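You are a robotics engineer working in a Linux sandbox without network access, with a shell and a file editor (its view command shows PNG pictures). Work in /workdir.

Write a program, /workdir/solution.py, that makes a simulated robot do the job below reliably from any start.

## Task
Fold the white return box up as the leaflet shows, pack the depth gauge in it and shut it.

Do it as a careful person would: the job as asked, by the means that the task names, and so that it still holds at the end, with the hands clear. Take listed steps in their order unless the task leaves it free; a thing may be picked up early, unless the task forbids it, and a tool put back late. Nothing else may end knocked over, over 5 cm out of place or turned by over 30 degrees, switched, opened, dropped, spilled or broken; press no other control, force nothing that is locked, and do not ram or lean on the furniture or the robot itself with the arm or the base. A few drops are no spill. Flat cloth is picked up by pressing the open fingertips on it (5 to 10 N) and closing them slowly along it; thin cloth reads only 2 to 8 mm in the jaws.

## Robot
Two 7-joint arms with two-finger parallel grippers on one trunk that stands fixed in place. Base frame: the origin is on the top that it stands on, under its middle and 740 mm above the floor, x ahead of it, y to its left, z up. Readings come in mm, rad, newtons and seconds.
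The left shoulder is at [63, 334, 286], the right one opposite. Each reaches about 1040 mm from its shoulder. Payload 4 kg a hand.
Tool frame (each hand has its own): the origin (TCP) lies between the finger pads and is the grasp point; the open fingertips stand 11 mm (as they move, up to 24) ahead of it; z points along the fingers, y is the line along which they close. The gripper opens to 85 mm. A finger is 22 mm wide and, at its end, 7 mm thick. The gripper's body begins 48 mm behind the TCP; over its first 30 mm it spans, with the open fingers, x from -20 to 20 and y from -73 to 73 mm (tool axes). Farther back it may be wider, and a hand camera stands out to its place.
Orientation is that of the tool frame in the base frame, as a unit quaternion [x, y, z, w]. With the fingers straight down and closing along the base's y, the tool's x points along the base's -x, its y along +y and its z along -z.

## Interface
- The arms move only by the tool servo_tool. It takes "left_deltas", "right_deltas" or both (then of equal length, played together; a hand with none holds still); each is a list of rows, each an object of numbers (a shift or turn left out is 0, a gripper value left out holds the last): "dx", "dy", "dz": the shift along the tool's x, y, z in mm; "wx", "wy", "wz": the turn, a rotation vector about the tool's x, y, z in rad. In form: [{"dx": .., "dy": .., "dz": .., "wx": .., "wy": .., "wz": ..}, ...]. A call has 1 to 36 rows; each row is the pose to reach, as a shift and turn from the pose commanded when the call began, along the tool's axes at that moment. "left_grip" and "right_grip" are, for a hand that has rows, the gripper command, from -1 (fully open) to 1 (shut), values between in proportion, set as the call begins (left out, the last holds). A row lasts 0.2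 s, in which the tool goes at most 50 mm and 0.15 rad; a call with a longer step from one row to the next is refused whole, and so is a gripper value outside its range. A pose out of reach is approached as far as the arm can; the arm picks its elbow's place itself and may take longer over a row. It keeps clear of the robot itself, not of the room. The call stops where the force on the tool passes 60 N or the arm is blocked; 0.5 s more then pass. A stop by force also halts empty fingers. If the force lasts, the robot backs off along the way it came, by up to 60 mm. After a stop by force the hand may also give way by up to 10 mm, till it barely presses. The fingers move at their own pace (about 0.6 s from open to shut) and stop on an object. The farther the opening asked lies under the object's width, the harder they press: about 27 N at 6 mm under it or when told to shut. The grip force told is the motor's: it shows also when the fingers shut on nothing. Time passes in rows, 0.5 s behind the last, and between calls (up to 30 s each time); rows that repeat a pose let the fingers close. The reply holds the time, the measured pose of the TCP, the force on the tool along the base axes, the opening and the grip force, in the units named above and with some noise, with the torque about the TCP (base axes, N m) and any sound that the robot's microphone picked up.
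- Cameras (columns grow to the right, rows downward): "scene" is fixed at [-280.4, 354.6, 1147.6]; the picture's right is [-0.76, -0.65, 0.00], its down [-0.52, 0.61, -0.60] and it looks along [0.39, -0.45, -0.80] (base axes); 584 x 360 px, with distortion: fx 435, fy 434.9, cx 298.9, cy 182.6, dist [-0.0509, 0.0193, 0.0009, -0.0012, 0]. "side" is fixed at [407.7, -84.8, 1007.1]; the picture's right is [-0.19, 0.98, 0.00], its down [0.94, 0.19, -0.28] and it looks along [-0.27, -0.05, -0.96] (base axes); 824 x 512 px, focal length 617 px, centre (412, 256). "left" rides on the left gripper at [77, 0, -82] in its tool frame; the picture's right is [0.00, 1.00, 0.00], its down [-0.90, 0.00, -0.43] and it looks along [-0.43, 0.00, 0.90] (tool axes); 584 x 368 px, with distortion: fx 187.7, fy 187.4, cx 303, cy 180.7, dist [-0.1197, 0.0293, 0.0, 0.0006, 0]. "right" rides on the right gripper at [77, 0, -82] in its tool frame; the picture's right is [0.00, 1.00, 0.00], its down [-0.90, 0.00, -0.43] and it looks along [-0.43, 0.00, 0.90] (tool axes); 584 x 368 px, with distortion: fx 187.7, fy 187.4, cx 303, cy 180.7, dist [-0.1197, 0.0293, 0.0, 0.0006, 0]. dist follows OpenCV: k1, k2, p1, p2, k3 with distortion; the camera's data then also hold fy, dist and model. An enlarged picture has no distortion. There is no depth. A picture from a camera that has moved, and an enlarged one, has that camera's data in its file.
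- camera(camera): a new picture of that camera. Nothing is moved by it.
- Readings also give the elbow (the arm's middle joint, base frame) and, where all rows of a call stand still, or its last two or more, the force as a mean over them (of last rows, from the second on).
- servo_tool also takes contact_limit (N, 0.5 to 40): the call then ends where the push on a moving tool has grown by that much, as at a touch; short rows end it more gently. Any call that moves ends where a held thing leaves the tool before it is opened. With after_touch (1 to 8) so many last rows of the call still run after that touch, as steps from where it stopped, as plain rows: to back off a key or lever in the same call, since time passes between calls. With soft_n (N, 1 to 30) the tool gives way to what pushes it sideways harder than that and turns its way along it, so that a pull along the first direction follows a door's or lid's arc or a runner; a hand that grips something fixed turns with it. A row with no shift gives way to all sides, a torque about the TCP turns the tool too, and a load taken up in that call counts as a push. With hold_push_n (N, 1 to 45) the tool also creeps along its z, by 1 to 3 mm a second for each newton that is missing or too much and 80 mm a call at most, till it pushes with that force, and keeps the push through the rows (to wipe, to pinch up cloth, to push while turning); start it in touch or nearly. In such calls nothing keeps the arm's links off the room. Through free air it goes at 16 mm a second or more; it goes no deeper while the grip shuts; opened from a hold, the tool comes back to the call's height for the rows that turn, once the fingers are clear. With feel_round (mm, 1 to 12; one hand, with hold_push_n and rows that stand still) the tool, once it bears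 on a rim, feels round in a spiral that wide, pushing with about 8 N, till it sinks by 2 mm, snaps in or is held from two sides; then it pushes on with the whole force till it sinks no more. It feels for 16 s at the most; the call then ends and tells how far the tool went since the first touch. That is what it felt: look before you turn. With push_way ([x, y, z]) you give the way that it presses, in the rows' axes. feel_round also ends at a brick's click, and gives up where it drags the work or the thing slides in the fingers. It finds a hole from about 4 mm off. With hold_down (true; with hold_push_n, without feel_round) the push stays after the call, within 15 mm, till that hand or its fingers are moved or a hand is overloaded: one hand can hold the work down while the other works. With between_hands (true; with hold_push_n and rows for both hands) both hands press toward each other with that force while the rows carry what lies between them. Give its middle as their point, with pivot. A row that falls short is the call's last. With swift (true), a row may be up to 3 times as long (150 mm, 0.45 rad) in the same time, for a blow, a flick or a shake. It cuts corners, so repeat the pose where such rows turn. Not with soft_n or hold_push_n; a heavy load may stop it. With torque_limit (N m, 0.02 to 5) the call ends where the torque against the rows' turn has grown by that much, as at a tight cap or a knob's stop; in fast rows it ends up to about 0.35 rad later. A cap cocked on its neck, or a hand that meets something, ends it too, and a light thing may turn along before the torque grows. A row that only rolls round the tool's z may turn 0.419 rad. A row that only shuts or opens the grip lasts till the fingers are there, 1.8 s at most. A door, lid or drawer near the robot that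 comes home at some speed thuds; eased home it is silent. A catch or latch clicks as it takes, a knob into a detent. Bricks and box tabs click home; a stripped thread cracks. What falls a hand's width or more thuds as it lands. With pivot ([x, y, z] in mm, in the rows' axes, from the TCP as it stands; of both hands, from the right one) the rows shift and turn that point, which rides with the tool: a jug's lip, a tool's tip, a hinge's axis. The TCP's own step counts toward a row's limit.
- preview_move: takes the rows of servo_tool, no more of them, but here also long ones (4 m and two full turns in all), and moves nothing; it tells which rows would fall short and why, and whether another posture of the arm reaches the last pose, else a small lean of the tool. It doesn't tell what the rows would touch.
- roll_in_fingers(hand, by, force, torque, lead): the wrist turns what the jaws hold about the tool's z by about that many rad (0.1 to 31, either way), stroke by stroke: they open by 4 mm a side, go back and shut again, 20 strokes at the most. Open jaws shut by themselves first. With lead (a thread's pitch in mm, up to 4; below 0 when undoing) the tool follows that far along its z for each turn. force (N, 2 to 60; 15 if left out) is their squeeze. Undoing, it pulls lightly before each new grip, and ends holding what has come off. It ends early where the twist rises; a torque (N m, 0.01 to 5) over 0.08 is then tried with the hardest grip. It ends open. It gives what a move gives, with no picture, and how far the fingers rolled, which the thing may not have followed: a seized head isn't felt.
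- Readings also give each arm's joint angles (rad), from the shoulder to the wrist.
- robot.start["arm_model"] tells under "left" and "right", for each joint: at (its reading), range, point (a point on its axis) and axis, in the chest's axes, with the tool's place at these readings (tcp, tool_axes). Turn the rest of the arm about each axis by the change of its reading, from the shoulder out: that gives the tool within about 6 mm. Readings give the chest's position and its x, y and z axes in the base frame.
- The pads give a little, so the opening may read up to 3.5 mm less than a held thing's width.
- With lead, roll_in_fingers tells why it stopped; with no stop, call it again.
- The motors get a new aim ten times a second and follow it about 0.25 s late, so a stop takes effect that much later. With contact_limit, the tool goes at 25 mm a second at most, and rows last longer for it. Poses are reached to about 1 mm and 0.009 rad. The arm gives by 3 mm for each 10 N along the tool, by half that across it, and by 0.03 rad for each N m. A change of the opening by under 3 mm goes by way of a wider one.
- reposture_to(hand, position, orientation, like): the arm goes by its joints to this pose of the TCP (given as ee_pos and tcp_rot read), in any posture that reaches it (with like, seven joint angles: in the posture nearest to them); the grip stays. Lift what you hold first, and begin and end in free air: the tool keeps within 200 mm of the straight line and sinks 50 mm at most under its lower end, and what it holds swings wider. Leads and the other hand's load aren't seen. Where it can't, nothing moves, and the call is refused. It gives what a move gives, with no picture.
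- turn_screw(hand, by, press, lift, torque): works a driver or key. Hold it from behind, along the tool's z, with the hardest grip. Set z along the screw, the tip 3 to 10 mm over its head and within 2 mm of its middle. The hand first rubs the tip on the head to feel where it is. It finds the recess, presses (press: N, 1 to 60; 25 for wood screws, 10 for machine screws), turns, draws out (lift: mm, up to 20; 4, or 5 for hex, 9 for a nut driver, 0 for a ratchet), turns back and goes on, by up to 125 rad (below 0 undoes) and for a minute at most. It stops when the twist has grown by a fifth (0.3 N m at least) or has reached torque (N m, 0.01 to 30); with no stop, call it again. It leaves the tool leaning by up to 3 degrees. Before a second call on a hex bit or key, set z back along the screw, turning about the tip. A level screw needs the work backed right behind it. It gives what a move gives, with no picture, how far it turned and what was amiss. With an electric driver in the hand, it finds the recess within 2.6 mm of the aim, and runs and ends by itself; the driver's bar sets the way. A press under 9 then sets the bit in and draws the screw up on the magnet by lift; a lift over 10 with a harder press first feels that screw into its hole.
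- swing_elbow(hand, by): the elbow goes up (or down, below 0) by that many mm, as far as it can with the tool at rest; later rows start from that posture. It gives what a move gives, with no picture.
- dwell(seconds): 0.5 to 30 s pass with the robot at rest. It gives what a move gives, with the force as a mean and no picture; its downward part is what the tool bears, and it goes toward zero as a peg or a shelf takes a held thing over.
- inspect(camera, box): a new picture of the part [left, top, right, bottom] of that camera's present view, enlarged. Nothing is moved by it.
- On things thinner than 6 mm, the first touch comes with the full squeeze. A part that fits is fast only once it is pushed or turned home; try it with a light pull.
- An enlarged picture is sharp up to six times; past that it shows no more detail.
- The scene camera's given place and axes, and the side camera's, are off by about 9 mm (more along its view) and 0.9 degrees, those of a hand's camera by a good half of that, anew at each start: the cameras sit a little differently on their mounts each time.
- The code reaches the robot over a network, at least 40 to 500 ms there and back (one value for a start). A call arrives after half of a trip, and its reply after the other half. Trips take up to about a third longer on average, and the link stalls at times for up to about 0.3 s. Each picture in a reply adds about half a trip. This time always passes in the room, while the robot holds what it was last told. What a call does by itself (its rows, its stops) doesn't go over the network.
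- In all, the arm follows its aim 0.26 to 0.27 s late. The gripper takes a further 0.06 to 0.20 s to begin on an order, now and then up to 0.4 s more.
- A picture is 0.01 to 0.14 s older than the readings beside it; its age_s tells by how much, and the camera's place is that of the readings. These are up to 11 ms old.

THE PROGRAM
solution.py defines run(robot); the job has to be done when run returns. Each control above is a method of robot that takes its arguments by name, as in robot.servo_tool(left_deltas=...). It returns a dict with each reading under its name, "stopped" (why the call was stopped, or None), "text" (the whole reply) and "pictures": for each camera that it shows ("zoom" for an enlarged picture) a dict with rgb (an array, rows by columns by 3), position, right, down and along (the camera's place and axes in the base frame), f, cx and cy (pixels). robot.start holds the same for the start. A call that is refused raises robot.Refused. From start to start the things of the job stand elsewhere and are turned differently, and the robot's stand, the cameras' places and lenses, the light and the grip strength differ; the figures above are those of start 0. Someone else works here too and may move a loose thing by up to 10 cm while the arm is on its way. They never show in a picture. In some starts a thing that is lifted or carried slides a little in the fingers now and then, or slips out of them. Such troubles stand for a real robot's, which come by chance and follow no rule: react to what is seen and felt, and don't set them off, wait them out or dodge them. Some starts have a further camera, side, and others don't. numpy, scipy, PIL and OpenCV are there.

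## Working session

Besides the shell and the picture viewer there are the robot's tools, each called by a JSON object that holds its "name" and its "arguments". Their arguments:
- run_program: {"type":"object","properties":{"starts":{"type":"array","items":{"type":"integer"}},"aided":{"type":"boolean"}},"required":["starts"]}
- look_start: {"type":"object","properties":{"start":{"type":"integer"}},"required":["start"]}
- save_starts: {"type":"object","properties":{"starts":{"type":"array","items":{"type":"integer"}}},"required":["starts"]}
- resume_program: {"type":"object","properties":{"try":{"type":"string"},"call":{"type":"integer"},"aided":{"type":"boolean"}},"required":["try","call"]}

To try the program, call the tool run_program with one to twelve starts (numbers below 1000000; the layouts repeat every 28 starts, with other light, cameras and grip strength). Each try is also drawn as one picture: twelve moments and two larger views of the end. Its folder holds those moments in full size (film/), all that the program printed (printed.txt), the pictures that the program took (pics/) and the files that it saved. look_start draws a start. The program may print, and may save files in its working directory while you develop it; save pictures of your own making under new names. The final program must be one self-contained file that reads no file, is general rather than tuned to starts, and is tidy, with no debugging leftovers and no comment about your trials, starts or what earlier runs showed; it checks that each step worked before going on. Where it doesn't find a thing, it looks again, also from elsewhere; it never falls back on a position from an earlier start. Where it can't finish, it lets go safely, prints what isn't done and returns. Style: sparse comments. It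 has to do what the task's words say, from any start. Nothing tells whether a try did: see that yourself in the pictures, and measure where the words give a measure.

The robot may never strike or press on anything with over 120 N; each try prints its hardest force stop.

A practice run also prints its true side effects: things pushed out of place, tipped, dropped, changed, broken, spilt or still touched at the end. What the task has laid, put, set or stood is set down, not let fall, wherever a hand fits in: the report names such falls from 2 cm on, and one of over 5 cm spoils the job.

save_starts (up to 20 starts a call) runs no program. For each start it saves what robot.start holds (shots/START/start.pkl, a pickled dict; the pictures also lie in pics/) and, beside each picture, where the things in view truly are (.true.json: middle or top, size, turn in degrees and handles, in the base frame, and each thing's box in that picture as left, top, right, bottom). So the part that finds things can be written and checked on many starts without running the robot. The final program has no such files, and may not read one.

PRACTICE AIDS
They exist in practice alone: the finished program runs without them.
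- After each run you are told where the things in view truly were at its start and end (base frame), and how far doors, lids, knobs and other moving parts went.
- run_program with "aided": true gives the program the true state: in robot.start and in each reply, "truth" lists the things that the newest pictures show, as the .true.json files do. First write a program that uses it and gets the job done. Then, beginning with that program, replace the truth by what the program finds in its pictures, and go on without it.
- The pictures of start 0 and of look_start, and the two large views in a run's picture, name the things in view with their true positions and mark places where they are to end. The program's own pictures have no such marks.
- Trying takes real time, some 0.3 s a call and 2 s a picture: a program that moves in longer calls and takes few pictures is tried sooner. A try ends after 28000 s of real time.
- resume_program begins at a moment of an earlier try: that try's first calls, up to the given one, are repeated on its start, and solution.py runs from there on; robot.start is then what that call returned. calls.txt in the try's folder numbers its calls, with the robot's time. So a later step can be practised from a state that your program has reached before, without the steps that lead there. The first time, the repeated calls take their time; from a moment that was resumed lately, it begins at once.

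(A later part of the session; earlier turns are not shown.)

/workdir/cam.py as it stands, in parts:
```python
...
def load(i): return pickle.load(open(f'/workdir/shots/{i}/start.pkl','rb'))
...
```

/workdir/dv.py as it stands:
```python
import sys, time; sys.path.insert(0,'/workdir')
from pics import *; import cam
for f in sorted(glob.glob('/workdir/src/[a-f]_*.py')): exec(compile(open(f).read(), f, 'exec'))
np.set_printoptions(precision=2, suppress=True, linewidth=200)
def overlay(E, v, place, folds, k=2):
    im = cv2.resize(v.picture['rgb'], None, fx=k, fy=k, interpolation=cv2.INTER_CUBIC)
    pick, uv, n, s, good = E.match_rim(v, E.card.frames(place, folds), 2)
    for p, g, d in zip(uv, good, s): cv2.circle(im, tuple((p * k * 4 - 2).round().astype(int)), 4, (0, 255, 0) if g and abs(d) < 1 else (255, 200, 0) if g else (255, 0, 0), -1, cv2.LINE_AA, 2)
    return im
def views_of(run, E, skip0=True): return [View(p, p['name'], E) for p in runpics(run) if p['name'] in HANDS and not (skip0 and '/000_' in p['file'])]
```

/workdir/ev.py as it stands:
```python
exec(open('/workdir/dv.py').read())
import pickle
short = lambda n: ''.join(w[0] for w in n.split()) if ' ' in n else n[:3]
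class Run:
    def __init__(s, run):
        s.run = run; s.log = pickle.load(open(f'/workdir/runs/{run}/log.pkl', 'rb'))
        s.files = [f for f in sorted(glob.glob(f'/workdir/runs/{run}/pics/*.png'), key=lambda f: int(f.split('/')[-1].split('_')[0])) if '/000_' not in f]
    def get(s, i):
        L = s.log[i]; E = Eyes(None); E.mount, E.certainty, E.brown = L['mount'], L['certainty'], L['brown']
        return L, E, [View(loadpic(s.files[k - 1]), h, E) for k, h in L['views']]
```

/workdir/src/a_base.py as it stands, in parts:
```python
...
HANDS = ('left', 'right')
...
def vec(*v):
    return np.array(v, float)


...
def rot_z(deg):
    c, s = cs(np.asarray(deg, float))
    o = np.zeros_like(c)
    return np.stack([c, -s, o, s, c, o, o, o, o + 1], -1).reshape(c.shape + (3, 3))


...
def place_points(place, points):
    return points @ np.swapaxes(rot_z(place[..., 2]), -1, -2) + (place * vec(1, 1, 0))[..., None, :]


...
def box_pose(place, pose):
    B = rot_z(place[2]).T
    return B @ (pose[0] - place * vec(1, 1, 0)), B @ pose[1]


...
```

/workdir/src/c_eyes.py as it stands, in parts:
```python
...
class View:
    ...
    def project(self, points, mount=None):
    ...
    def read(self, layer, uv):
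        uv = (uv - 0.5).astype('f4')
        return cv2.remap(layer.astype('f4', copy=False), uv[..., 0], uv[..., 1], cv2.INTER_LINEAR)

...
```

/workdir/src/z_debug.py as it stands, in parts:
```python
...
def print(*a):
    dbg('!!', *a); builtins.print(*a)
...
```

```bash
cd /workdir; grep -A40 '^4 TOP' runs/083_start195/dbg.txt | cut -c1-170; echo; grep -c 'INNER WALL' runs/08*/dbg.txt | grep -v ':1$'; cat > t7.py <<'EOF'
"""python3 t7.py RUN: the working hand's trace in the inner-wall step"""
exec(open('/workdir/ev.py').read())
from scipy.spatial.transform import Rotation as Ro
R = Run(sys.argv[1]); M = pickle.load(open(f'runs/{R.run}/moves.pkl', 'rb'))
idx = [i for i, L in enumerate(R.log) if 'inner' in L['usual']]
from PIL import Image
ims = []
for n, i in enumerate(idx):
    A, B = R.log[i - 1], R.log[i]
    print('look', i, A['place'], B['place'], {k: round(float(B['folds'][k])) for k in ('front', 'top', 'inner')})
    ms = [(k, m) for k, m in enumerate(M) if 'time' in m and A['time'] < m['time'] <= B['time']]
    h = max(HANDS, key=lambda h: ms[0][1][h + '_opening'])
    if n < int(sys.argv[2]):
      for k, m in ms:
        p, Rm = box_pose(A['place'], (vec(*m[h + '_ee_pos']), Ro.from_quat(m[h + '_tcp_rot']).as_matrix()))
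        print('  ', k + 1, m['by'][-1], *p.round(1), '|', *(rot_z(A['place'][2]).T @ vec(*m.get(h + '_mean force', m[h + '_contact_force']))).round().astype(int), '|', m[h + '_opening'], m[h + '_finger_force'], m.get('heard') or '', 'S' * bool(m['stopped']))
    for j in ([i - 1, i] if n == 0 else [i]):
        L, E, V = R.get(j); row = []
        for v in V:
            c = v.project(place_points(L['place'], vec((0, -55, 20))))[0]
            row.append(cv2.resize(cv2.getRectSubPix(v.picture['rgb'], (200, 160), tuple(map(float, c))), None, fx=2, fy=2, interpolation=cv2.INTER_CUBIC))
        ims.append(np.concatenate(row))
Image.fromarray(np.concatenate(ims[:4], 1)).save('/tmp/t7.png')
EOF
python3 t7.py 083_start195 3
```

```text
4 TOP t554 261,-119,-170 l1 r13
  L29  top 77
5 FRONT WALL t598 262,-122,-170 l1 r13
  L31 FAILED
  L32  fro 43 top 70
  > 262,-161,-169 off 
6 INNER WALL t671 262,-161,-169 l1 r29
  L37  fro 53 top 61 inn 45
6 INNER WALL t718 261,-158,-169 l1 r27
  L40  fro 55 top 58 inn 53
  > 263,-219,-170 off 
6 INNER WALL t809 263,-219,-170 l1 r30
  L45  fro 52 top 65 inn 42
  gauge 253,-547,90 -> 250,-650,90
  > 263,-280,-180 off 
6 INNER WALL t923 263,-280,-180 l1 r27
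  L51  fro 53 top 52 inn 54
  > 203,-218,-160 off 
6 INNER WALL t1012 203,-218,-160 l4 r29
  L56  fro 52 top 67 inn 33
!! Stopped: dev abort. Not done: inner wall, crease of the left wing, crease of the right wing, crease of the flap, lid off the table, back wall, depth gauge, wings, flap
real 803 cpu 86 elbows 12 [87.3 35.7  1.8]

runs/083_start195/dbg.txt:5
look 37 [ 260.9  -161.37 -169.1 ] [ 261.16 -157.68 -169.5 ] {'front': 53, 'top': 61, 'inner': 45}
   299 lower 0.2 -68.6 82.9 | 0 0 0 | 85.4 0.1  
   300 lower 0.1 -68.0 52.0 | 0 0 0 | 85.4 0.0  
   301 act -0.2 -43.8 72.0 | 0 -3 -1 | 85.4 0.4  
   302 act -0.0 -52.4 70.8 | -1 -3 -2 | 71.0 1.4  
   303 act -0.3 -60.7 68.6 | -1 -2 0 | 55.8 1.1  
   304 act -0.3 -65.8 66.4 | 1 -2 -1 | 45.1 1.0  
   305 act -0.3 -70.7 63.6 | 0 -3 0 | 34.0 0.6  
   306 act -0.1 -44.4 55.8 | 0 -3 8 | 34.4 2.3  
   307 act 0.2 -46.6 57.1 | -1 1 3 | 30.8 1.5  S
   308 act -0.1 -49.6 29.3 | 0 1 2 | 40.4 24.6  
   309 pinch -0.1 -52.1 30.2 | 0 6 -5 | 33.2 25.2  
   310 pinch 0.5 -54.9 32.6 | 1 12 -10 | 31.0 28.7  
   311 pinch 0.4 -55.3 28.1 | 1 5 -4 | 29.2 26.9  
   312 pinch -0.1 -44.3 29.0 | 0 -2 2 | 60.5 1.7  
   313 act 0.0 -74.5 102.6 | 0 0 -1 | 59.8 0.0  
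   314 rise 0.1 -73.2 300.2 | 0 0 1 | 59.8 0.0  
look 40 [ 261.45 -157.71 -169.48] [ 260.83 -157.44 -169.41] {'front': 55, 'top': 58, 'inner': 53}
   326 lower 0.8 -68.8 82.7 | 0 -1 0 | 85.2 0.1  
   327 lower 0.6 -68.4 52.8 | 0 0 0 | 85.2 0.1  
   328 act -1.0 -43.0 72.3 | -1 -2 0 | 85.2 0.1  
   329 act 0.1 -51.5 71.1 | 0 -1 -1 | 71.0 1.4  
   330 act -0.1 -59.2 68.3 | 0 -2 1 | 56.6 1.1  
   331 act 0.1 -65.5 65.7 | 0 0 0 | 44.4 1.0  
   332 act -0.0 -69.9 62.7 | -1 -1 1 | 34.4 0.9  
   333 act -0.3 -45.1 53.9 | 1 -2 3 | 34.8 1.4  
   334 act -0.4 -48.3 33.1 | 0 -2 4 | 31.2 2.1  
   335 pinch -0.2 -55.4 33.9 | 0 2 1 | 11.0 31.8  
   336 pinch -0.6 -58.7 30.7 | 0 7 -12 | 11.4 32.2  
   337 pinch -0.9 -57.4 31.2 | 1 -3 0 | 9.1 32.2  
   338 pinch -0.5 -42.4 30.3 | 0 -2 1 | 60.8 0.8  
   339 pinch -35.6 -42.8 30.4 | 0 -2 0 | 60.8 0.9  
   340 pinch -36.6 -49.8 32.3 | 0 -4 3 | 40.2 26.3  
   341 pinch -35.9 -51.1 32.9 | -2 7 -4 | 40.2 26.4  
   342 pinch -35.9 -57.1 35.9 | -1 5 -4 | 40.2 26.5  
   343 pinch -35.4 -56.9 32.3 | -1 2 3 | 40.2 26.5  
   344 pinch -35.6 -43.2 30.4 | 1 -2 1 | 60.4 1.5  
   345 act -0.8 -74.5 102.9 | 0 0 0 | 59.9 0.1  
   346 rise -0.7 -74.2 302.9 | 0 0 1 | 59.9 0.0  
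look 45 [ 262.19 -219.71 -170.23] [ 262.27 -222.14 -170.95] {'front': 52, 'top': 65, 'inner': 42}
   371 lower -0.7 -69.5 81.3 | 0 0 0 | 85.3 0.0  
   372 lower 0.1 -69.0 51.8 | 0 0 0 | 85.3 0.0  
   373 act 0.3 -43.9 73.0 | 0 -2 -1 | 85.3 0.1  
   374 act 0.2 -52.6 71.2 | 0 -2 -1 | 70.8 1.2  
   375 act 0.2 -59.9 69.3 | 0 -1 0 | 56.7 1.3  
   376 act 0.3 -65.6 66.1 | -1 -1 2 | 43.9 0.5  
   377 act 0.8 -70.8 63.5 | 0 -2 0 | 34.2 1.1  
   378 act 0.5 -45.9 52.9 | 0 1 2 | 34.2 0.7  
   379 act 0.7 -49.3 31.0 | 0 1 1 | 31.5 1.2  
   380 pinch 0.5 -54.3 35.1 | 1 2 1 | 10.4 31.5  
   381 pinch 0.4 -60.2 29.0 | 1 12 -14 | 11.2 32.2  
   382 pinch 0.5 -58.6 30.6 | 2 1 -1 | 9.2 31.4  
   383 pinch 0.1 -43.4 31.5 | -1 -1 0 | 60.7 0.1  
   384 pinch -34.7 -44.2 30.9 | 0 -1 1 | 60.7 0.3  
   385 pinch -34.8 -50.2 34.1 | 0 -4 5 | 40.9 28.4  
   386 pinch -34.9 -52.6 33.8 | -1 4 -1 | 40.9 27.8  
   387 pinch -34.8 -60.1 36.0 | 1 1 -2 | 40.9 27.9  
   388 pinch -34.8 -57.8 33.5 | 1 -1 4 | 40.9 28.6  
   389 pinch -34.8 -43.6 30.9 | 0 -2 2 | 60.9 1.2  
   390 act -0.0 -75.1 103.6 | 0 0 1 | 60.4 0.1  
   391 rise 0.6 -75.1 302.1 | 0 -1 1 | 60.4 0.1  
look 51 [ 262.41 -280.05 -179.93] [ 262.03 -280.04 -179.87] {'front': 53, 'top': 52, 'inner': 54}
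look 56 [ 203.08 -218.16 -160.21] [ 203.05 -217.6  -160.21] {'front': 52, 'top': 67, 'inner': 33}
```

View /tmp/t7.png

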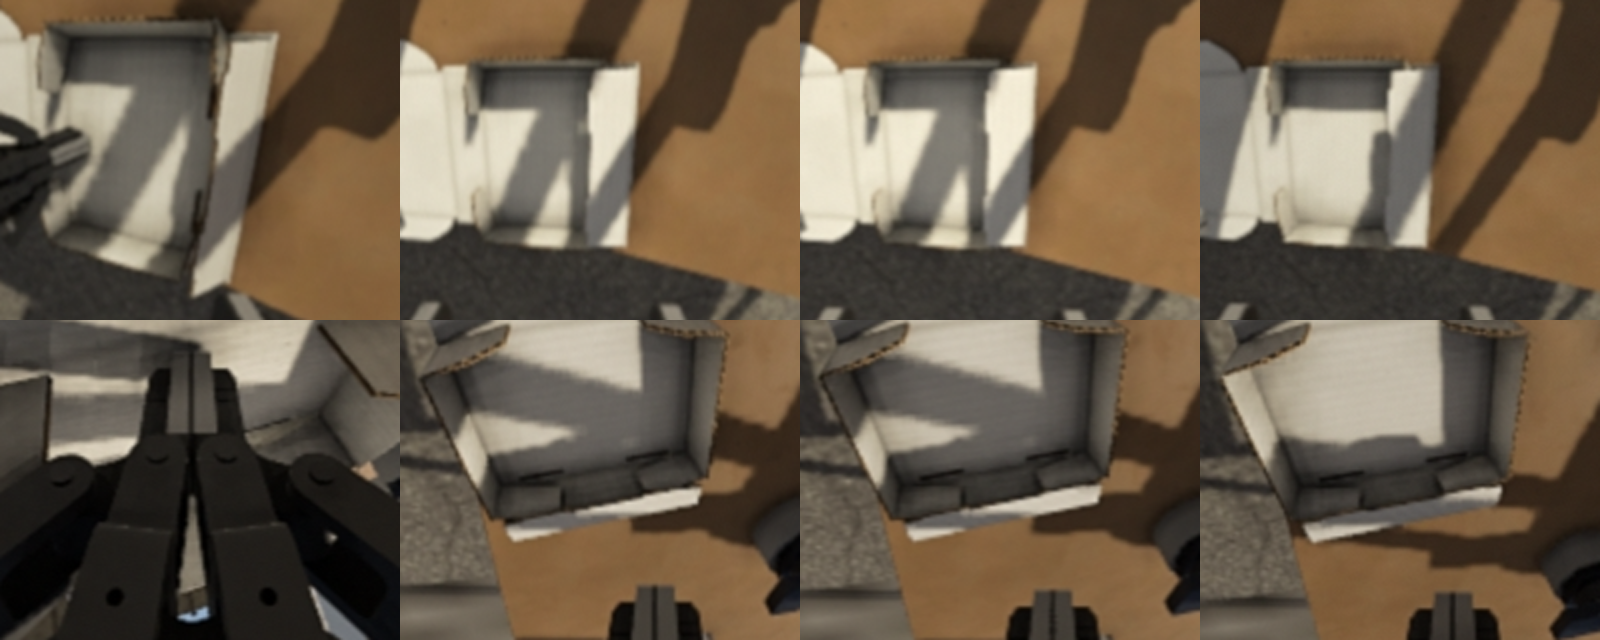

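```bash
cd /workdir && ls && wc -l src/*.py && cat mk.sh
```

```text
__pycache__
an1.py
cam.py
dev
dv.py
e1.py
e10.py
e11.py
e12.py
e13.py
e14.py
e15.py
e16.py
e17.py
e18.py
e19.py
e2.py
e20.py
e21.py
e22.py
e23.py
e24.py
e25.py
e26.py
e27.py
e28.py
e29.py
e3.py
e30.py
e31.py
e4.py
e5.py
e6.py
e7.py
e8.py
e9.py
ed.py
ev.py
final_v1.py
fit_hh.py
fit_hh2.py
hh.pkl
lay.py
mb.py
mk.sh
mkres.py
mock.py
mont.py
mv.py
p7.py
p8.py
pics
pics.py
runs
shots
solution.py
src
src_bak0
src_bak1
src_bak2
src_bak3
src_bak4
src_bak5
src_bak6
src_bak7
src_bak8
src_bak9
start0
t1.py
t2.py
t3.py
t4.py
t5.py
t6.py
t7.py
v
x_base.py
x_err.py
x_probe.py
x_roll.py
x_top.py
  287 src/a_base.py
  102 src/b_card.py
  306 src/c_eyes.py
  281 src/d_plan.py
  417 src/e_steps.py
  430 src/f_job.py
   96 src/z_debug.py
 1919 total
cd /workdir; cat src/[a-f]_*.py src/z_debug.py > solution.py; echo "CHEAT = ${1:-False}" >> solution.py; python3 -c "import solution"; date
```

```bash
cd /workdir && cat src/e_steps.py
```

```text
# ---------------------------------------------------------------- the steps

class Step:
    """leaves: {hinge: (usual, least)}, the angles at which the step leaves the hinges that it bends."""
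    force = 32
    opening = 0
    sequel = None  # a step that has to follow without the box being moved

    def __init__(self, name, leaves, stances, borne=()):
        self.name, self.leaves = name, leaves
        self.usual = {hinge: usual for hinge, (usual, _) in leaves.items()}
        self.choices = list(itertools.product(HANDS, stances))
        self.borne = vec(*[(x, y, 0) for x, y in ((0, 0), *borne)])
        self.before = self.after = {}
        self.failed_at = []

    def adapt(self, job):
        pass

    def margin(self, places):
        return np.inf

    def done(self, job):
        return all(job.angle(hinge) >= least for hinge, (_, least) in self.leaves.items())


def holds(point, heading, lean, sways=(0, 15, -15)):
    """Poses that press on the point, leaning away toward heading and swaying to its left."""
    c, s = cs(heading)
    return [[finger(point, heading, (lean * c - k * s, lean * s + k * c))] for k in sways]


class Fold(Step):
    """A closed finger prises a panel up by its free edge and bends it past upright, as card springs back."""

    def __init__(self, name, leaves, hinge, heading, length, bend, holders, borne=(), gap=6, lift=28):
        self.hinge, self.heading = vec(*hinge), heading
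        self.length, self.bend, self.start, self.lift = length, bend, length + gap, lift
        self.felt = False
        work = [self.pose(self.start, 0), self.bent(bend)]
        super().__init__(name, leaves, [Stance(work, hold) for hold in holders], borne)

    def pose(self, out, z):
        return finger((*(self.hinge + vec(*cs(self.heading)) * (out + 11)), z), self.heading)

    def lead(self, angle):
        return 0

    def bent(self, angle):
        (c, s), L, lap, z = cs(angle), self.length, 0.19 * self.length, 0.5 + self.lead(angle)
        if angle <= 90:
            return self.pose(L * c - 5 * min(1, 2 - angle / 45), z + L * s - lap)
        return self.pose((L - lap) * c + 1.5 * s - 1.5, z + (L - lap) * s - 1.5 * c)

    def prise(self, job, h):
        """Push against the edge and rise, so that friction takes the edge along; an edge that is up gives way."""
        L = self.length
        push = lambda: job.push(h)[:2] @ cs(self.heading)
        for preload in (16, 19, 22):
            out = L - 5
            job.go(h, [self.pose(self.start, -.3), self.pose(out, -.3)], step=3, hold=2)
            for _ in range(3):
                if push() < preload - 2:
                    out -= (preload - push()) * 0.5
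                    job.go(h, [self.pose(out, -.3)], step=3, hold=2)
            if push() < 7:
                return
            job.go(h, [self.pose(out - L * (1 - cs(t)[0]), L * cs(t)[1] + self.lead(t) / 2)
                       for t in range(0, self.lift + 1, 4)], hold=3)
            lifted = push() > 4
            job.go(h, [self.pose(self.start, L * cs(self.lift)[1] - 3), self.pose(self.start, .5)], step=8)
            if lifted:
                return
        raise Setback('the edge did not come up')

    def act(self, job, h, way):
        job.lower(h, self.pose(self.start, 6))
        held = job.arms.pose(OTHER[h])[0]
        self.prise(job, h)
        dragged = (job.arms.pose(OTHER[h])[0] - held) * (1, 1, 0)
        job.place = job.place + unit(dragged) * max(0, norm(dragged) - 1.5)
        arc = [self.bent(t) for t in np.linspace(11, self.bend, self.bend // 7)]
        job.go(h, [self.pose(self.start, .5), self.pose(self.length + 1, .5)] + arc, step=5, hold=6)
        self.felt = norm(job.push(h)) > 1.6
        job.go(h, arc[:5:-2] + [self.pose(self.start, self.length / 2)], step=10)
        if not self.felt:
            raise Setback('the finger lost the edge')

    def done(self, job):
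        return self.felt and super().done(job)


class CreaseTop(Fold):
    """Of the two close creases the nearer one gives, if the finger rises a little ahead of the edge."""

    def __init__(self, holders):
        super().__init__('crease of the top', {'top': (75, 48)}, (0, -TOP_Y), -90, INNER_END - TOP_Y, 148, holders,
                         [(-40, -100), (40, -100)], lift=44)

    def lead(self, angle):
        return np.interp(angle, (15, 40, 70, 100), (0, 9, 9, 0))


class Ears(Step):
    """A finger sweeps both ears of one side round, well past square."""

    def __init__(self, sx):
        self.sx, self.ears = sx, {sy: f'{SIDES[sx]} {end} ear' for sy, end in ((-1, 'front'), (1, 'back'))}
        work = [self.pose(sy, turn, z) for turn, z in ((-50, 7), (40, 7), (140, 7), (55, 60)) for sy in self.ears]
        super().__init__(f'{SIDES[sx]} ears', {ear: (82, 75) for ear in self.ears.values()},
                         [Stance(work, hold) for hold in holds((-45 * sx, 0, CARD), 90 + 90 * sx, 26)])

    def pose(self, sy, turn, z=7, off=14.3):
        c, s = cs(turn)
        return finger((self.sx * (82 - 32 * s + off * c), sy * (EAR_Y + 32 * c + off * s), z), 90 - 90 * self.sx)

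    def act(self, job, h, way):
        for sy, ear in self.ears.items():
            if job.angle(ear) < self.leaves[ear][1]:
                job.lower(h, self.pose(sy, -50, off=17))
                job.go(h, [self.pose(sy, t) for t in np.linspace(-40, 152, 14)], hold=8)
                job.go(h, [self.pose(sy, t) for t in np.linspace(137, 55, 6)] + [self.pose(sy, 55, 60)])


class RollIn(Step):
    """The outer finger stands the front wall up; the inner one rolls the top over and pinches the tabs home."""
    opening = 85
    thickness = 11.3

    def __init__(self, holders):
        super().__init__('inner wall', {'front': (89, 80), 'top': (82, 0), 'inner': (96, 0)}, [
            Stance([self.pose(way, -100, 25, 85, 30), self.pose(way, -63, 36, 60, 42), self.pose(way, -65, 35, 34, 15),
                    self.low(way, 11, 18)], hold, way)
            for way in (0, 180) for hold in holders])
        self.shut = False

    def pose(self, heading, y, z, opening, lean):
        c, s = cs(lean)
        middle = 0, y + c * opening / 2, z + s * opening / 2
        return tip_at(middle, tool(heading, (0, -lean)), (0, 0, finger_reach(opening)))

    def low(self, heading, z, opening):
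        """Leaning inward, a pinch lifts the tabs over the floor instead of wedging them into it."""
        return self.pose(heading, -63 - 0.14 * (41 - z), z, opening, -8)

    def pinch(self, job, h, way, x):
        """Rock the pinched wall till the tabs have crept to their slots; gives its thickness then."""
        along = lambda pose: [(pose[0] + vec(x, 0, 0), pose[1])]
        loose = along(self.pose(way, -74, 14, 60, -4))
        if x:
            job.go(h, loose, step=10, hold=1)
            job.go(h, along(self.low(way, 10, 31)), 31, hold=3)
        for _ in range(4):
            job.go(h, along(self.low(way, 11, 18)), 0, hold=6)
            job.go(h, along(self.pose(way, -63, 12, 12, 6)), turn=.04, hold=3)
            job.go(h, along(self.pose(way, -64, 7, 11, -3)), step=2, turn=.04, hold=3)
            thickness = job.arms.gap(h)
            if not self.thickness < thickness < 28:
                break
        job.go(h, loose, 60, hold=3)
        return thickness

    def act(self, job, h, way):
        pose = lambda *where: self.pose(way, *where)
        job.lower(h, pose(-100, 22, 85, 30))
        job.go(h, [pose(-85, 26, 85, 30), pose(-66, 35, 85, 30), pose(-66, 35, 85, 44)], step=6, hold=2)
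        for opening in (70, 56, 44, 34):
            job.go(h, [pose(-66, 35, opening, 44)], opening, hold=1)
        job.go(h, [pose(-66, 35, 34, 15), pose(-66, 34, 34, 0), pose(-65.4, 31, 34, -8)], step=3, turn=.06, hold=2)
        job.go(h, [self.low(way, 10, 31)], 31, step=3, hold=2)
        job.arms.heard = ''
        for x in (0, -35, 35):
            thickness = self.pinch(job, h, way, x)
            clicked = job.arms.heard.count('click') > 1
            if clicked or thickness > 15:
                break
        self.shut = thickness < (15 if clicked else self.thickness)
        job.go(h, [pose(-74, 50, 60, 0), pose(-100, 80, 60, 10)], step=12)

    def done(self, job):
        """Only the locked tabs keep the front wall upright, and with it the sides and their ears."""
        locked = self.shut and super().done(job)
        if locked:
            job.folds.update(self.usual, **{f'{side} {part}': 89 for side in HANDS for part in ('side', 'front ear')})
        return locked


def lid_point(x, along, inside, back, lid):
    """A point that rides on the lid: so far along it from its hinge, and so far to its inner side."""
    (c, s), (cb, sb) = cs(back + lid), cs(back)
    return vec(x, HALF_Y + BACK * cb + along * c - inside * s, CARD / 2 + BACK * sb + along * s + inside * c)


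def behind_lid(x, back, lid, opening=0, gap=0):
    """The fingers against the lid's far edge while it leans back, and on its face once it leans forward."""
    face, edge = (lid_point(x, a, -1.5, back, lid) for a in (84, 114))
    point = x, max(face[1], edge[1]) + gap, min(face[2], edge[2] - 23.5)
    return tip_at(point, tool(90), (-11, 0, finger_reach(opening)))


class LiftLid(Step):
    """The lid is lifted by a wing, which bends the back wall's hinge."""
    force = 25
    opening = 40

    def __init__(self):
        super().__init__('lid off the table', {'back': (24, 13), 'lid': (0, -90)}, [
            Stance([self.pose(sx, angle) for angle in (0, 20, 40, 60)], hold, sx)
            for sx in SIDES for hold in holds((0, -15, CARD), -90, 24, (-15 * sx, 0))], [(0, 130)])

    def pose(self, sx, angle):
        return finger(lid_point(sx * 78, 49, 10.5, angle, 0), 90, (0, 35 - angle))

    def act(self, job, h, sx):
        job.lower(h, self.pose(sx, 0))
        job.go(h, [self.pose(sx, 0)], 0, hold=3)
        job.go(h, [self.pose(sx, t) for t in range(5, 61, 5)], hold=8)
        job.go(h, [self.pose(sx, t) for t in range(55, 29, -5)], hold=1)
        job.go(h, [self.pose(sx, 30)], 40, hold=2)


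class RaiseBack(Step):
    """A finger pushes the lid from behind till the back wall stands and the lid tips forward."""
    force = 13

    def __init__(self):
        work = [behind_lid(0, 20, 5, gap=15), behind_lid(0, 50, 30), behind_lid(0, 90, 46)]
        super().__init__('back wall', {'back': (47, 36), 'lid': (22, -10)},
                         [Stance(work, hold) for hold in holds((0, -66, 41), -90, 33, (0, 20, -20))], [(0, -97)])

    def act(self, job, h, way):
        start = job.angle('back'), job.angle('lid')
        job.lower(h, behind_lid(0, *start, gap=15))
        job.go(h, [behind_lid(0, *a) for a in np.linspace(start, (80, 15), 14)], step=10)
        job.go(h, [behind_lid(0, 90, t) for t in (15, 25, 35, 46)], step=6, hold=6)
        release = [behind_lid(0, *a) for a in np.linspace((90, 35), (45, 22), 5)]
        job.go(h, release + [behind_lid(0, 40, 20, gap=10)], step=12)


class Pack(Step):
    """The gauge is carried low to the box, over the wall, and set down on its floor."""
    force = 0

    def __init__(self):
        super().__init__('depth gauge', {}, [Stance([gauge_pose((0, -5, way), GRASP_Z, 0)], []) for way in (0, 180)])
        self.either, self.gauge = self.choices, None

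    def adapt(self, job):
        takers = job.planner.takers(job.gauge, job.rim())
        self.choices, self.gauge = [choice for choice in self.either if choice[0] in takers], job.gauge

    def margin(self, places):
        """The box faces the gauge, which then need not go round the lid."""
        return 54 - abs(wrap(bearing(self.gauge - places) - places[:, 2] + 90)) / 2

    def act(self, job, h, way):
        spot = place_points(job.place, vec((0, -5, 0)))[0, :2]
        job.carry_gauge([vec(*spot, job.place[2] + turn) for turn in (0, 180)], boxed=True)

    def done(self, job):
        if not job.spot_gauge(job.views, 180):
            job.seek_gauge()
        corners = place_points(job.gauge, GAUGE / 2 * [(a, b, 0) for a in (-1, 1) for b in (-1, 1)])
        job.packed = all((abs(box_pose(job.place, (p, np.eye(3)))[0][:2] - (0, 8)) < (76, 56)).all() for p in corners)
        return job.packed


class TuckWings(Step):
    """One hand holds the lid half shut; then both hands press the wings in and lower it between the walls."""
    force = 13
    opening = 85
    half = 37

    def __init__(self):
        stances = [Stance([behind_lid(58 * sx, 45, 25, 85, 10), self.block(sx, self.half, 21, 102),
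                           self.block(sx, 58, 21, 74), self.block(sx, 68, -3, 86)],
                          [finger((-55 * sx, -58, 47), 90 + 90 * sx, (-25 * sx, -12)), self.prod(sx, self.half, 108),
                           self.prod(sx, 58, 74), self.prod(sx, 58, 115)], sx)
                   for sx in SIDES]
        super().__init__('wings', {'back': (89, 76), 'lid': (54, 42), 'left wing': (85, 0), 'right wing': (85, 0)},
                         stances, [(-70, -105), (70, -105)])

    def block(self, sx, lid, depth, x):
        """Open fingers, one on the lid's back and one that deep beside its edge at x."""
        low = lid_point(sx * x, 80, depth - 1.5, 88, lid)
        high = lid_point(sx * (x - np.sqrt(85 ** 2 - depth ** 2)), 80, -1.5, 88, lid)
        y = unit(low - high) * sx
        z = unit(y * y[2] - vec(0, 0, 1))
        return tip_at((low + high) / 2, np.stack([np.cross(y, z), y, z], 1), (-11, 0, finger_reach(85)))

    def prod(self, sx, lid, x):
        """Shut fingers beside the other wing."""
        return tip_at(lid_point(-sx * x, 80, 20, 88, lid), tool(90 + 90 * sx, (-20 * sx, 0)), (-11, 0, 24))

    def act(self, job, h, sx):
        g, half, start = OTHER[h], self.half, (job.angle('back'), job.angle('lid'))

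        def both(lids, x):
            job.go_both({h: [self.block(sx, lid, 21, x) for lid in lids], g: [self.prod(sx, lid, x) for lid in lids]},
                        step=3, hold=2)

        job.lower(h, behind_lid(58 * sx, *start, 85, 15))
        job.go(h, [behind_lid(58 * sx, *a, 85) for a in np.linspace(start, (76, 28), 8)], step=10)
        job.go(h, [self.block(sx, *where, 102) for where in ((half - 8, 0), (half, 0), (half, 21))], step=6, hold=2)
        # A light touch on each wing keeps the box from creeping once it is no longer held down.
        job.go(h, [self.block(sx, half, 21, 88)], step=3, hold=2)
        p, R = job.local(g)
        job.go(g, [(p + (0, 0, 12), R)], step=4)
        job.go(g, [(p + (-55 * sx, 0, 18), R), self.prod(sx, half, 108)], step=12, hold=1)
        job.go(g, [self.prod(sx, half, 88)], step=4, hold=1)
        both([half], 74)
        for lids in ((43, 48), (53, 58)):
            both(lids, 74)
            if job.push(h)[2] + job.push(g)[2] > 14:
                raise Setback('a wing stands on the wall')
        both([58], 86)
        job.go(g, [self.prod(sx, 58, 100), raised(self.prod(sx, 58, 115), 10)], step=8)
        job.go(h, [self.block(sx, lid, -3, 86) for lid in (58, 64, 68)], step=4, hold=2)
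        job.go(h, [self.block(sx, 50, -8, 86)], step=4, hold=1)

    def done(self, job):
        """A wing left outside the wall would stand at its crease's own angle."""
        seen = lambda wing, angle: job.eyes.support(job.views, job.place, {**job.folds, wing: angle}, [wing])
        tucked = super().done(job) and all(seen(f'{side} wing', 60) < seen(f'{side} wing', 85) + 20 for side in HANDS)
        if tucked:
            job.folds.update({f'{side} {part}': 86 for side in HANDS for part in ('wing', 'back ear')})
        return tucked


class TuckFlap(Step):
    """One finger bends the flap in and stands on the front wall to guide it; the other presses the lid home."""
    force = 0

    def __init__(self):
        stances = []
        for sway in (0, 15, -15):
            R = tool(-90, (sway, -20))
            stances.append(Stance([self.on_lid(87, tilt) for tilt in (40, 12, -4)],
                                  [self.on_flap(R, 87, 23, 70, 14), self.guide(R, -47, 46), self.guide(R, -85, 70)], R))
        super().__init__('flap and lid', {'back': (90, 83), 'lid': (91, 78), 'flap': (88, 45)}, stances)
        self.presses = 0

    def on_lid(self, back, tilt):
        return tip_at(lid_point(0, 58, -1.5, back, 180 - back - tilt), tool(90, (0, 30)), (11, 0, 24))

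    def guide(self, R, y, z):
        return tip_at((0, y, z), R, (-11, 0, 24))

    def on_flap(self, R, back, tilt, bend, gap=0):
        """The finger's corner on the flap's outer face, and above the wall, with the lid at that tilt from level."""
        hinge, (c, s) = lid_point(0, FLAP_Y - LID_Y, 0, back, 180 - back - tilt), cs(bend - tilt)
        return self.guide(R, *(hinge + min(23, (hinge[2] - 51) / s) * vec(0, -c, -s) + (1.5 + gap) * vec(0, -s, c))[1:])

    def tilt(self, job):
        return 180 - job.angle('back') - job.angle('lid')

    def tuck(self, job, h, R):
        g, back, bend, tilt = OTHER[h], job.angle('back'), min(job.angle('flap'), 70), min(self.tilt(job), 23)
        job.go(h, [self.on_lid(back, t) for t in (tilt + 7, tilt)], step=4, hold=2)
        job.lower(g, self.on_flap(R, back, tilt, bend, 14))
        job.folds['lid'] = 180 - back - tilt
        job.glance()
        bending = [self.on_flap(R, job.angle('back'), tilt, b) for b in np.linspace(bend, 95, 4)]
        job.go(g, bending + [self.guide(R, -47, 53)], step=3, hold=2)
        job.go(g, [self.guide(R, -47, 43)], step=3, hold=2)
        job.go(h, [self.on_lid(88, t) for t in np.linspace(tilt, 9.5, 4)], step=2, hold=3)
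        job.go(g, [self.guide(R, -47, 50), self.guide(R, -62, 53), self.guide(R, -85, 70)], step=6, hold=2)

    def act(self, job, h, R):
        job.lower(h, self.on_lid(job.angle('back'), self.tilt(job) + 10))
        if self.tilt(job) > 9:
            self.tuck(job, h, R)
        job.go(h, [self.on_lid(89, 7)], step=2, hold=2)
        if job.push(h)[2] > 9:
            raise Setback('the flap stands on the wall')
        job.go(h, [self.on_lid(91, 0)], step=2, hold=3)
        job.go(h, [self.on_lid(91, -5)], step=2, hold=10)
        gave = job.push(h)[2] < 16
        job.go(h, [self.on_lid(91, 10)], step=3)
        if not gave:
            raise Setback('something is in the way of the lid')
        self.presses += 1

    def done(self, job):
        return super().done(job) and self.tilt(job) < (-90, 4, 9)[min(self.presses, 2)]


def chain(steps, folds):
    for step in steps:
        step.before = folds
        step.after = folds = {**folds, **step.usual}


def leaflet():
    """The steps in their order; the top, wings and flap are creased while they still lie flat."""
    front_holds = holds((0, 42, CARD), 90, 24)
    steps = [Fold(f'{side} side',
                  {f'{side} side': (82, -90), f'{side} front ear': (-28, -90), f'{side} back ear': (-28, -90)},
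                  (sx * HALF_X, 0), 90 - 90 * sx, WALL, 166, holds((-45 * sx, 0, CARD), 90 + 90 * sx, 24))
             for sx, side in SIDES.items()]
    steps += [Ears(-1), Ears(1),
              CreaseTop(front_holds),
              Fold('front wall', {'front': (43, -90), 'top': (69, -90)}, (0, -HALF_Y), -90, WALL + 1.5, 85,
                   front_holds, gap=24),
              RollIn(holds((0, 42, CARD), 90, 28))]
    steps += [Fold(f'crease of the {side} wing', {f'{side} wing': (58, -90)},
                   (sx * WING_X, 150), 90 - 90 * sx, WING, 118,
                   holds((-42 * sx, 150, CARD), 90 + 90 * sx, 20), [(-60, 190), (60, 190), (-60, 110), (60, 110)])
              for sx, side in SIDES.items()]
    steps += [Fold('crease of the flap', {'flap': (69, -90)}, (0, FLAP_Y), 90, 31, 130, holds((0, 128, CARD), -90, 30),
                   [(-40, 205), (40, 205)]),
              LiftLid(), RaiseBack(), Pack(), TuckWings(), TuckFlap()]
    steps[-2].sequel = steps[-1]
    chain(steps, {})
    return steps
```

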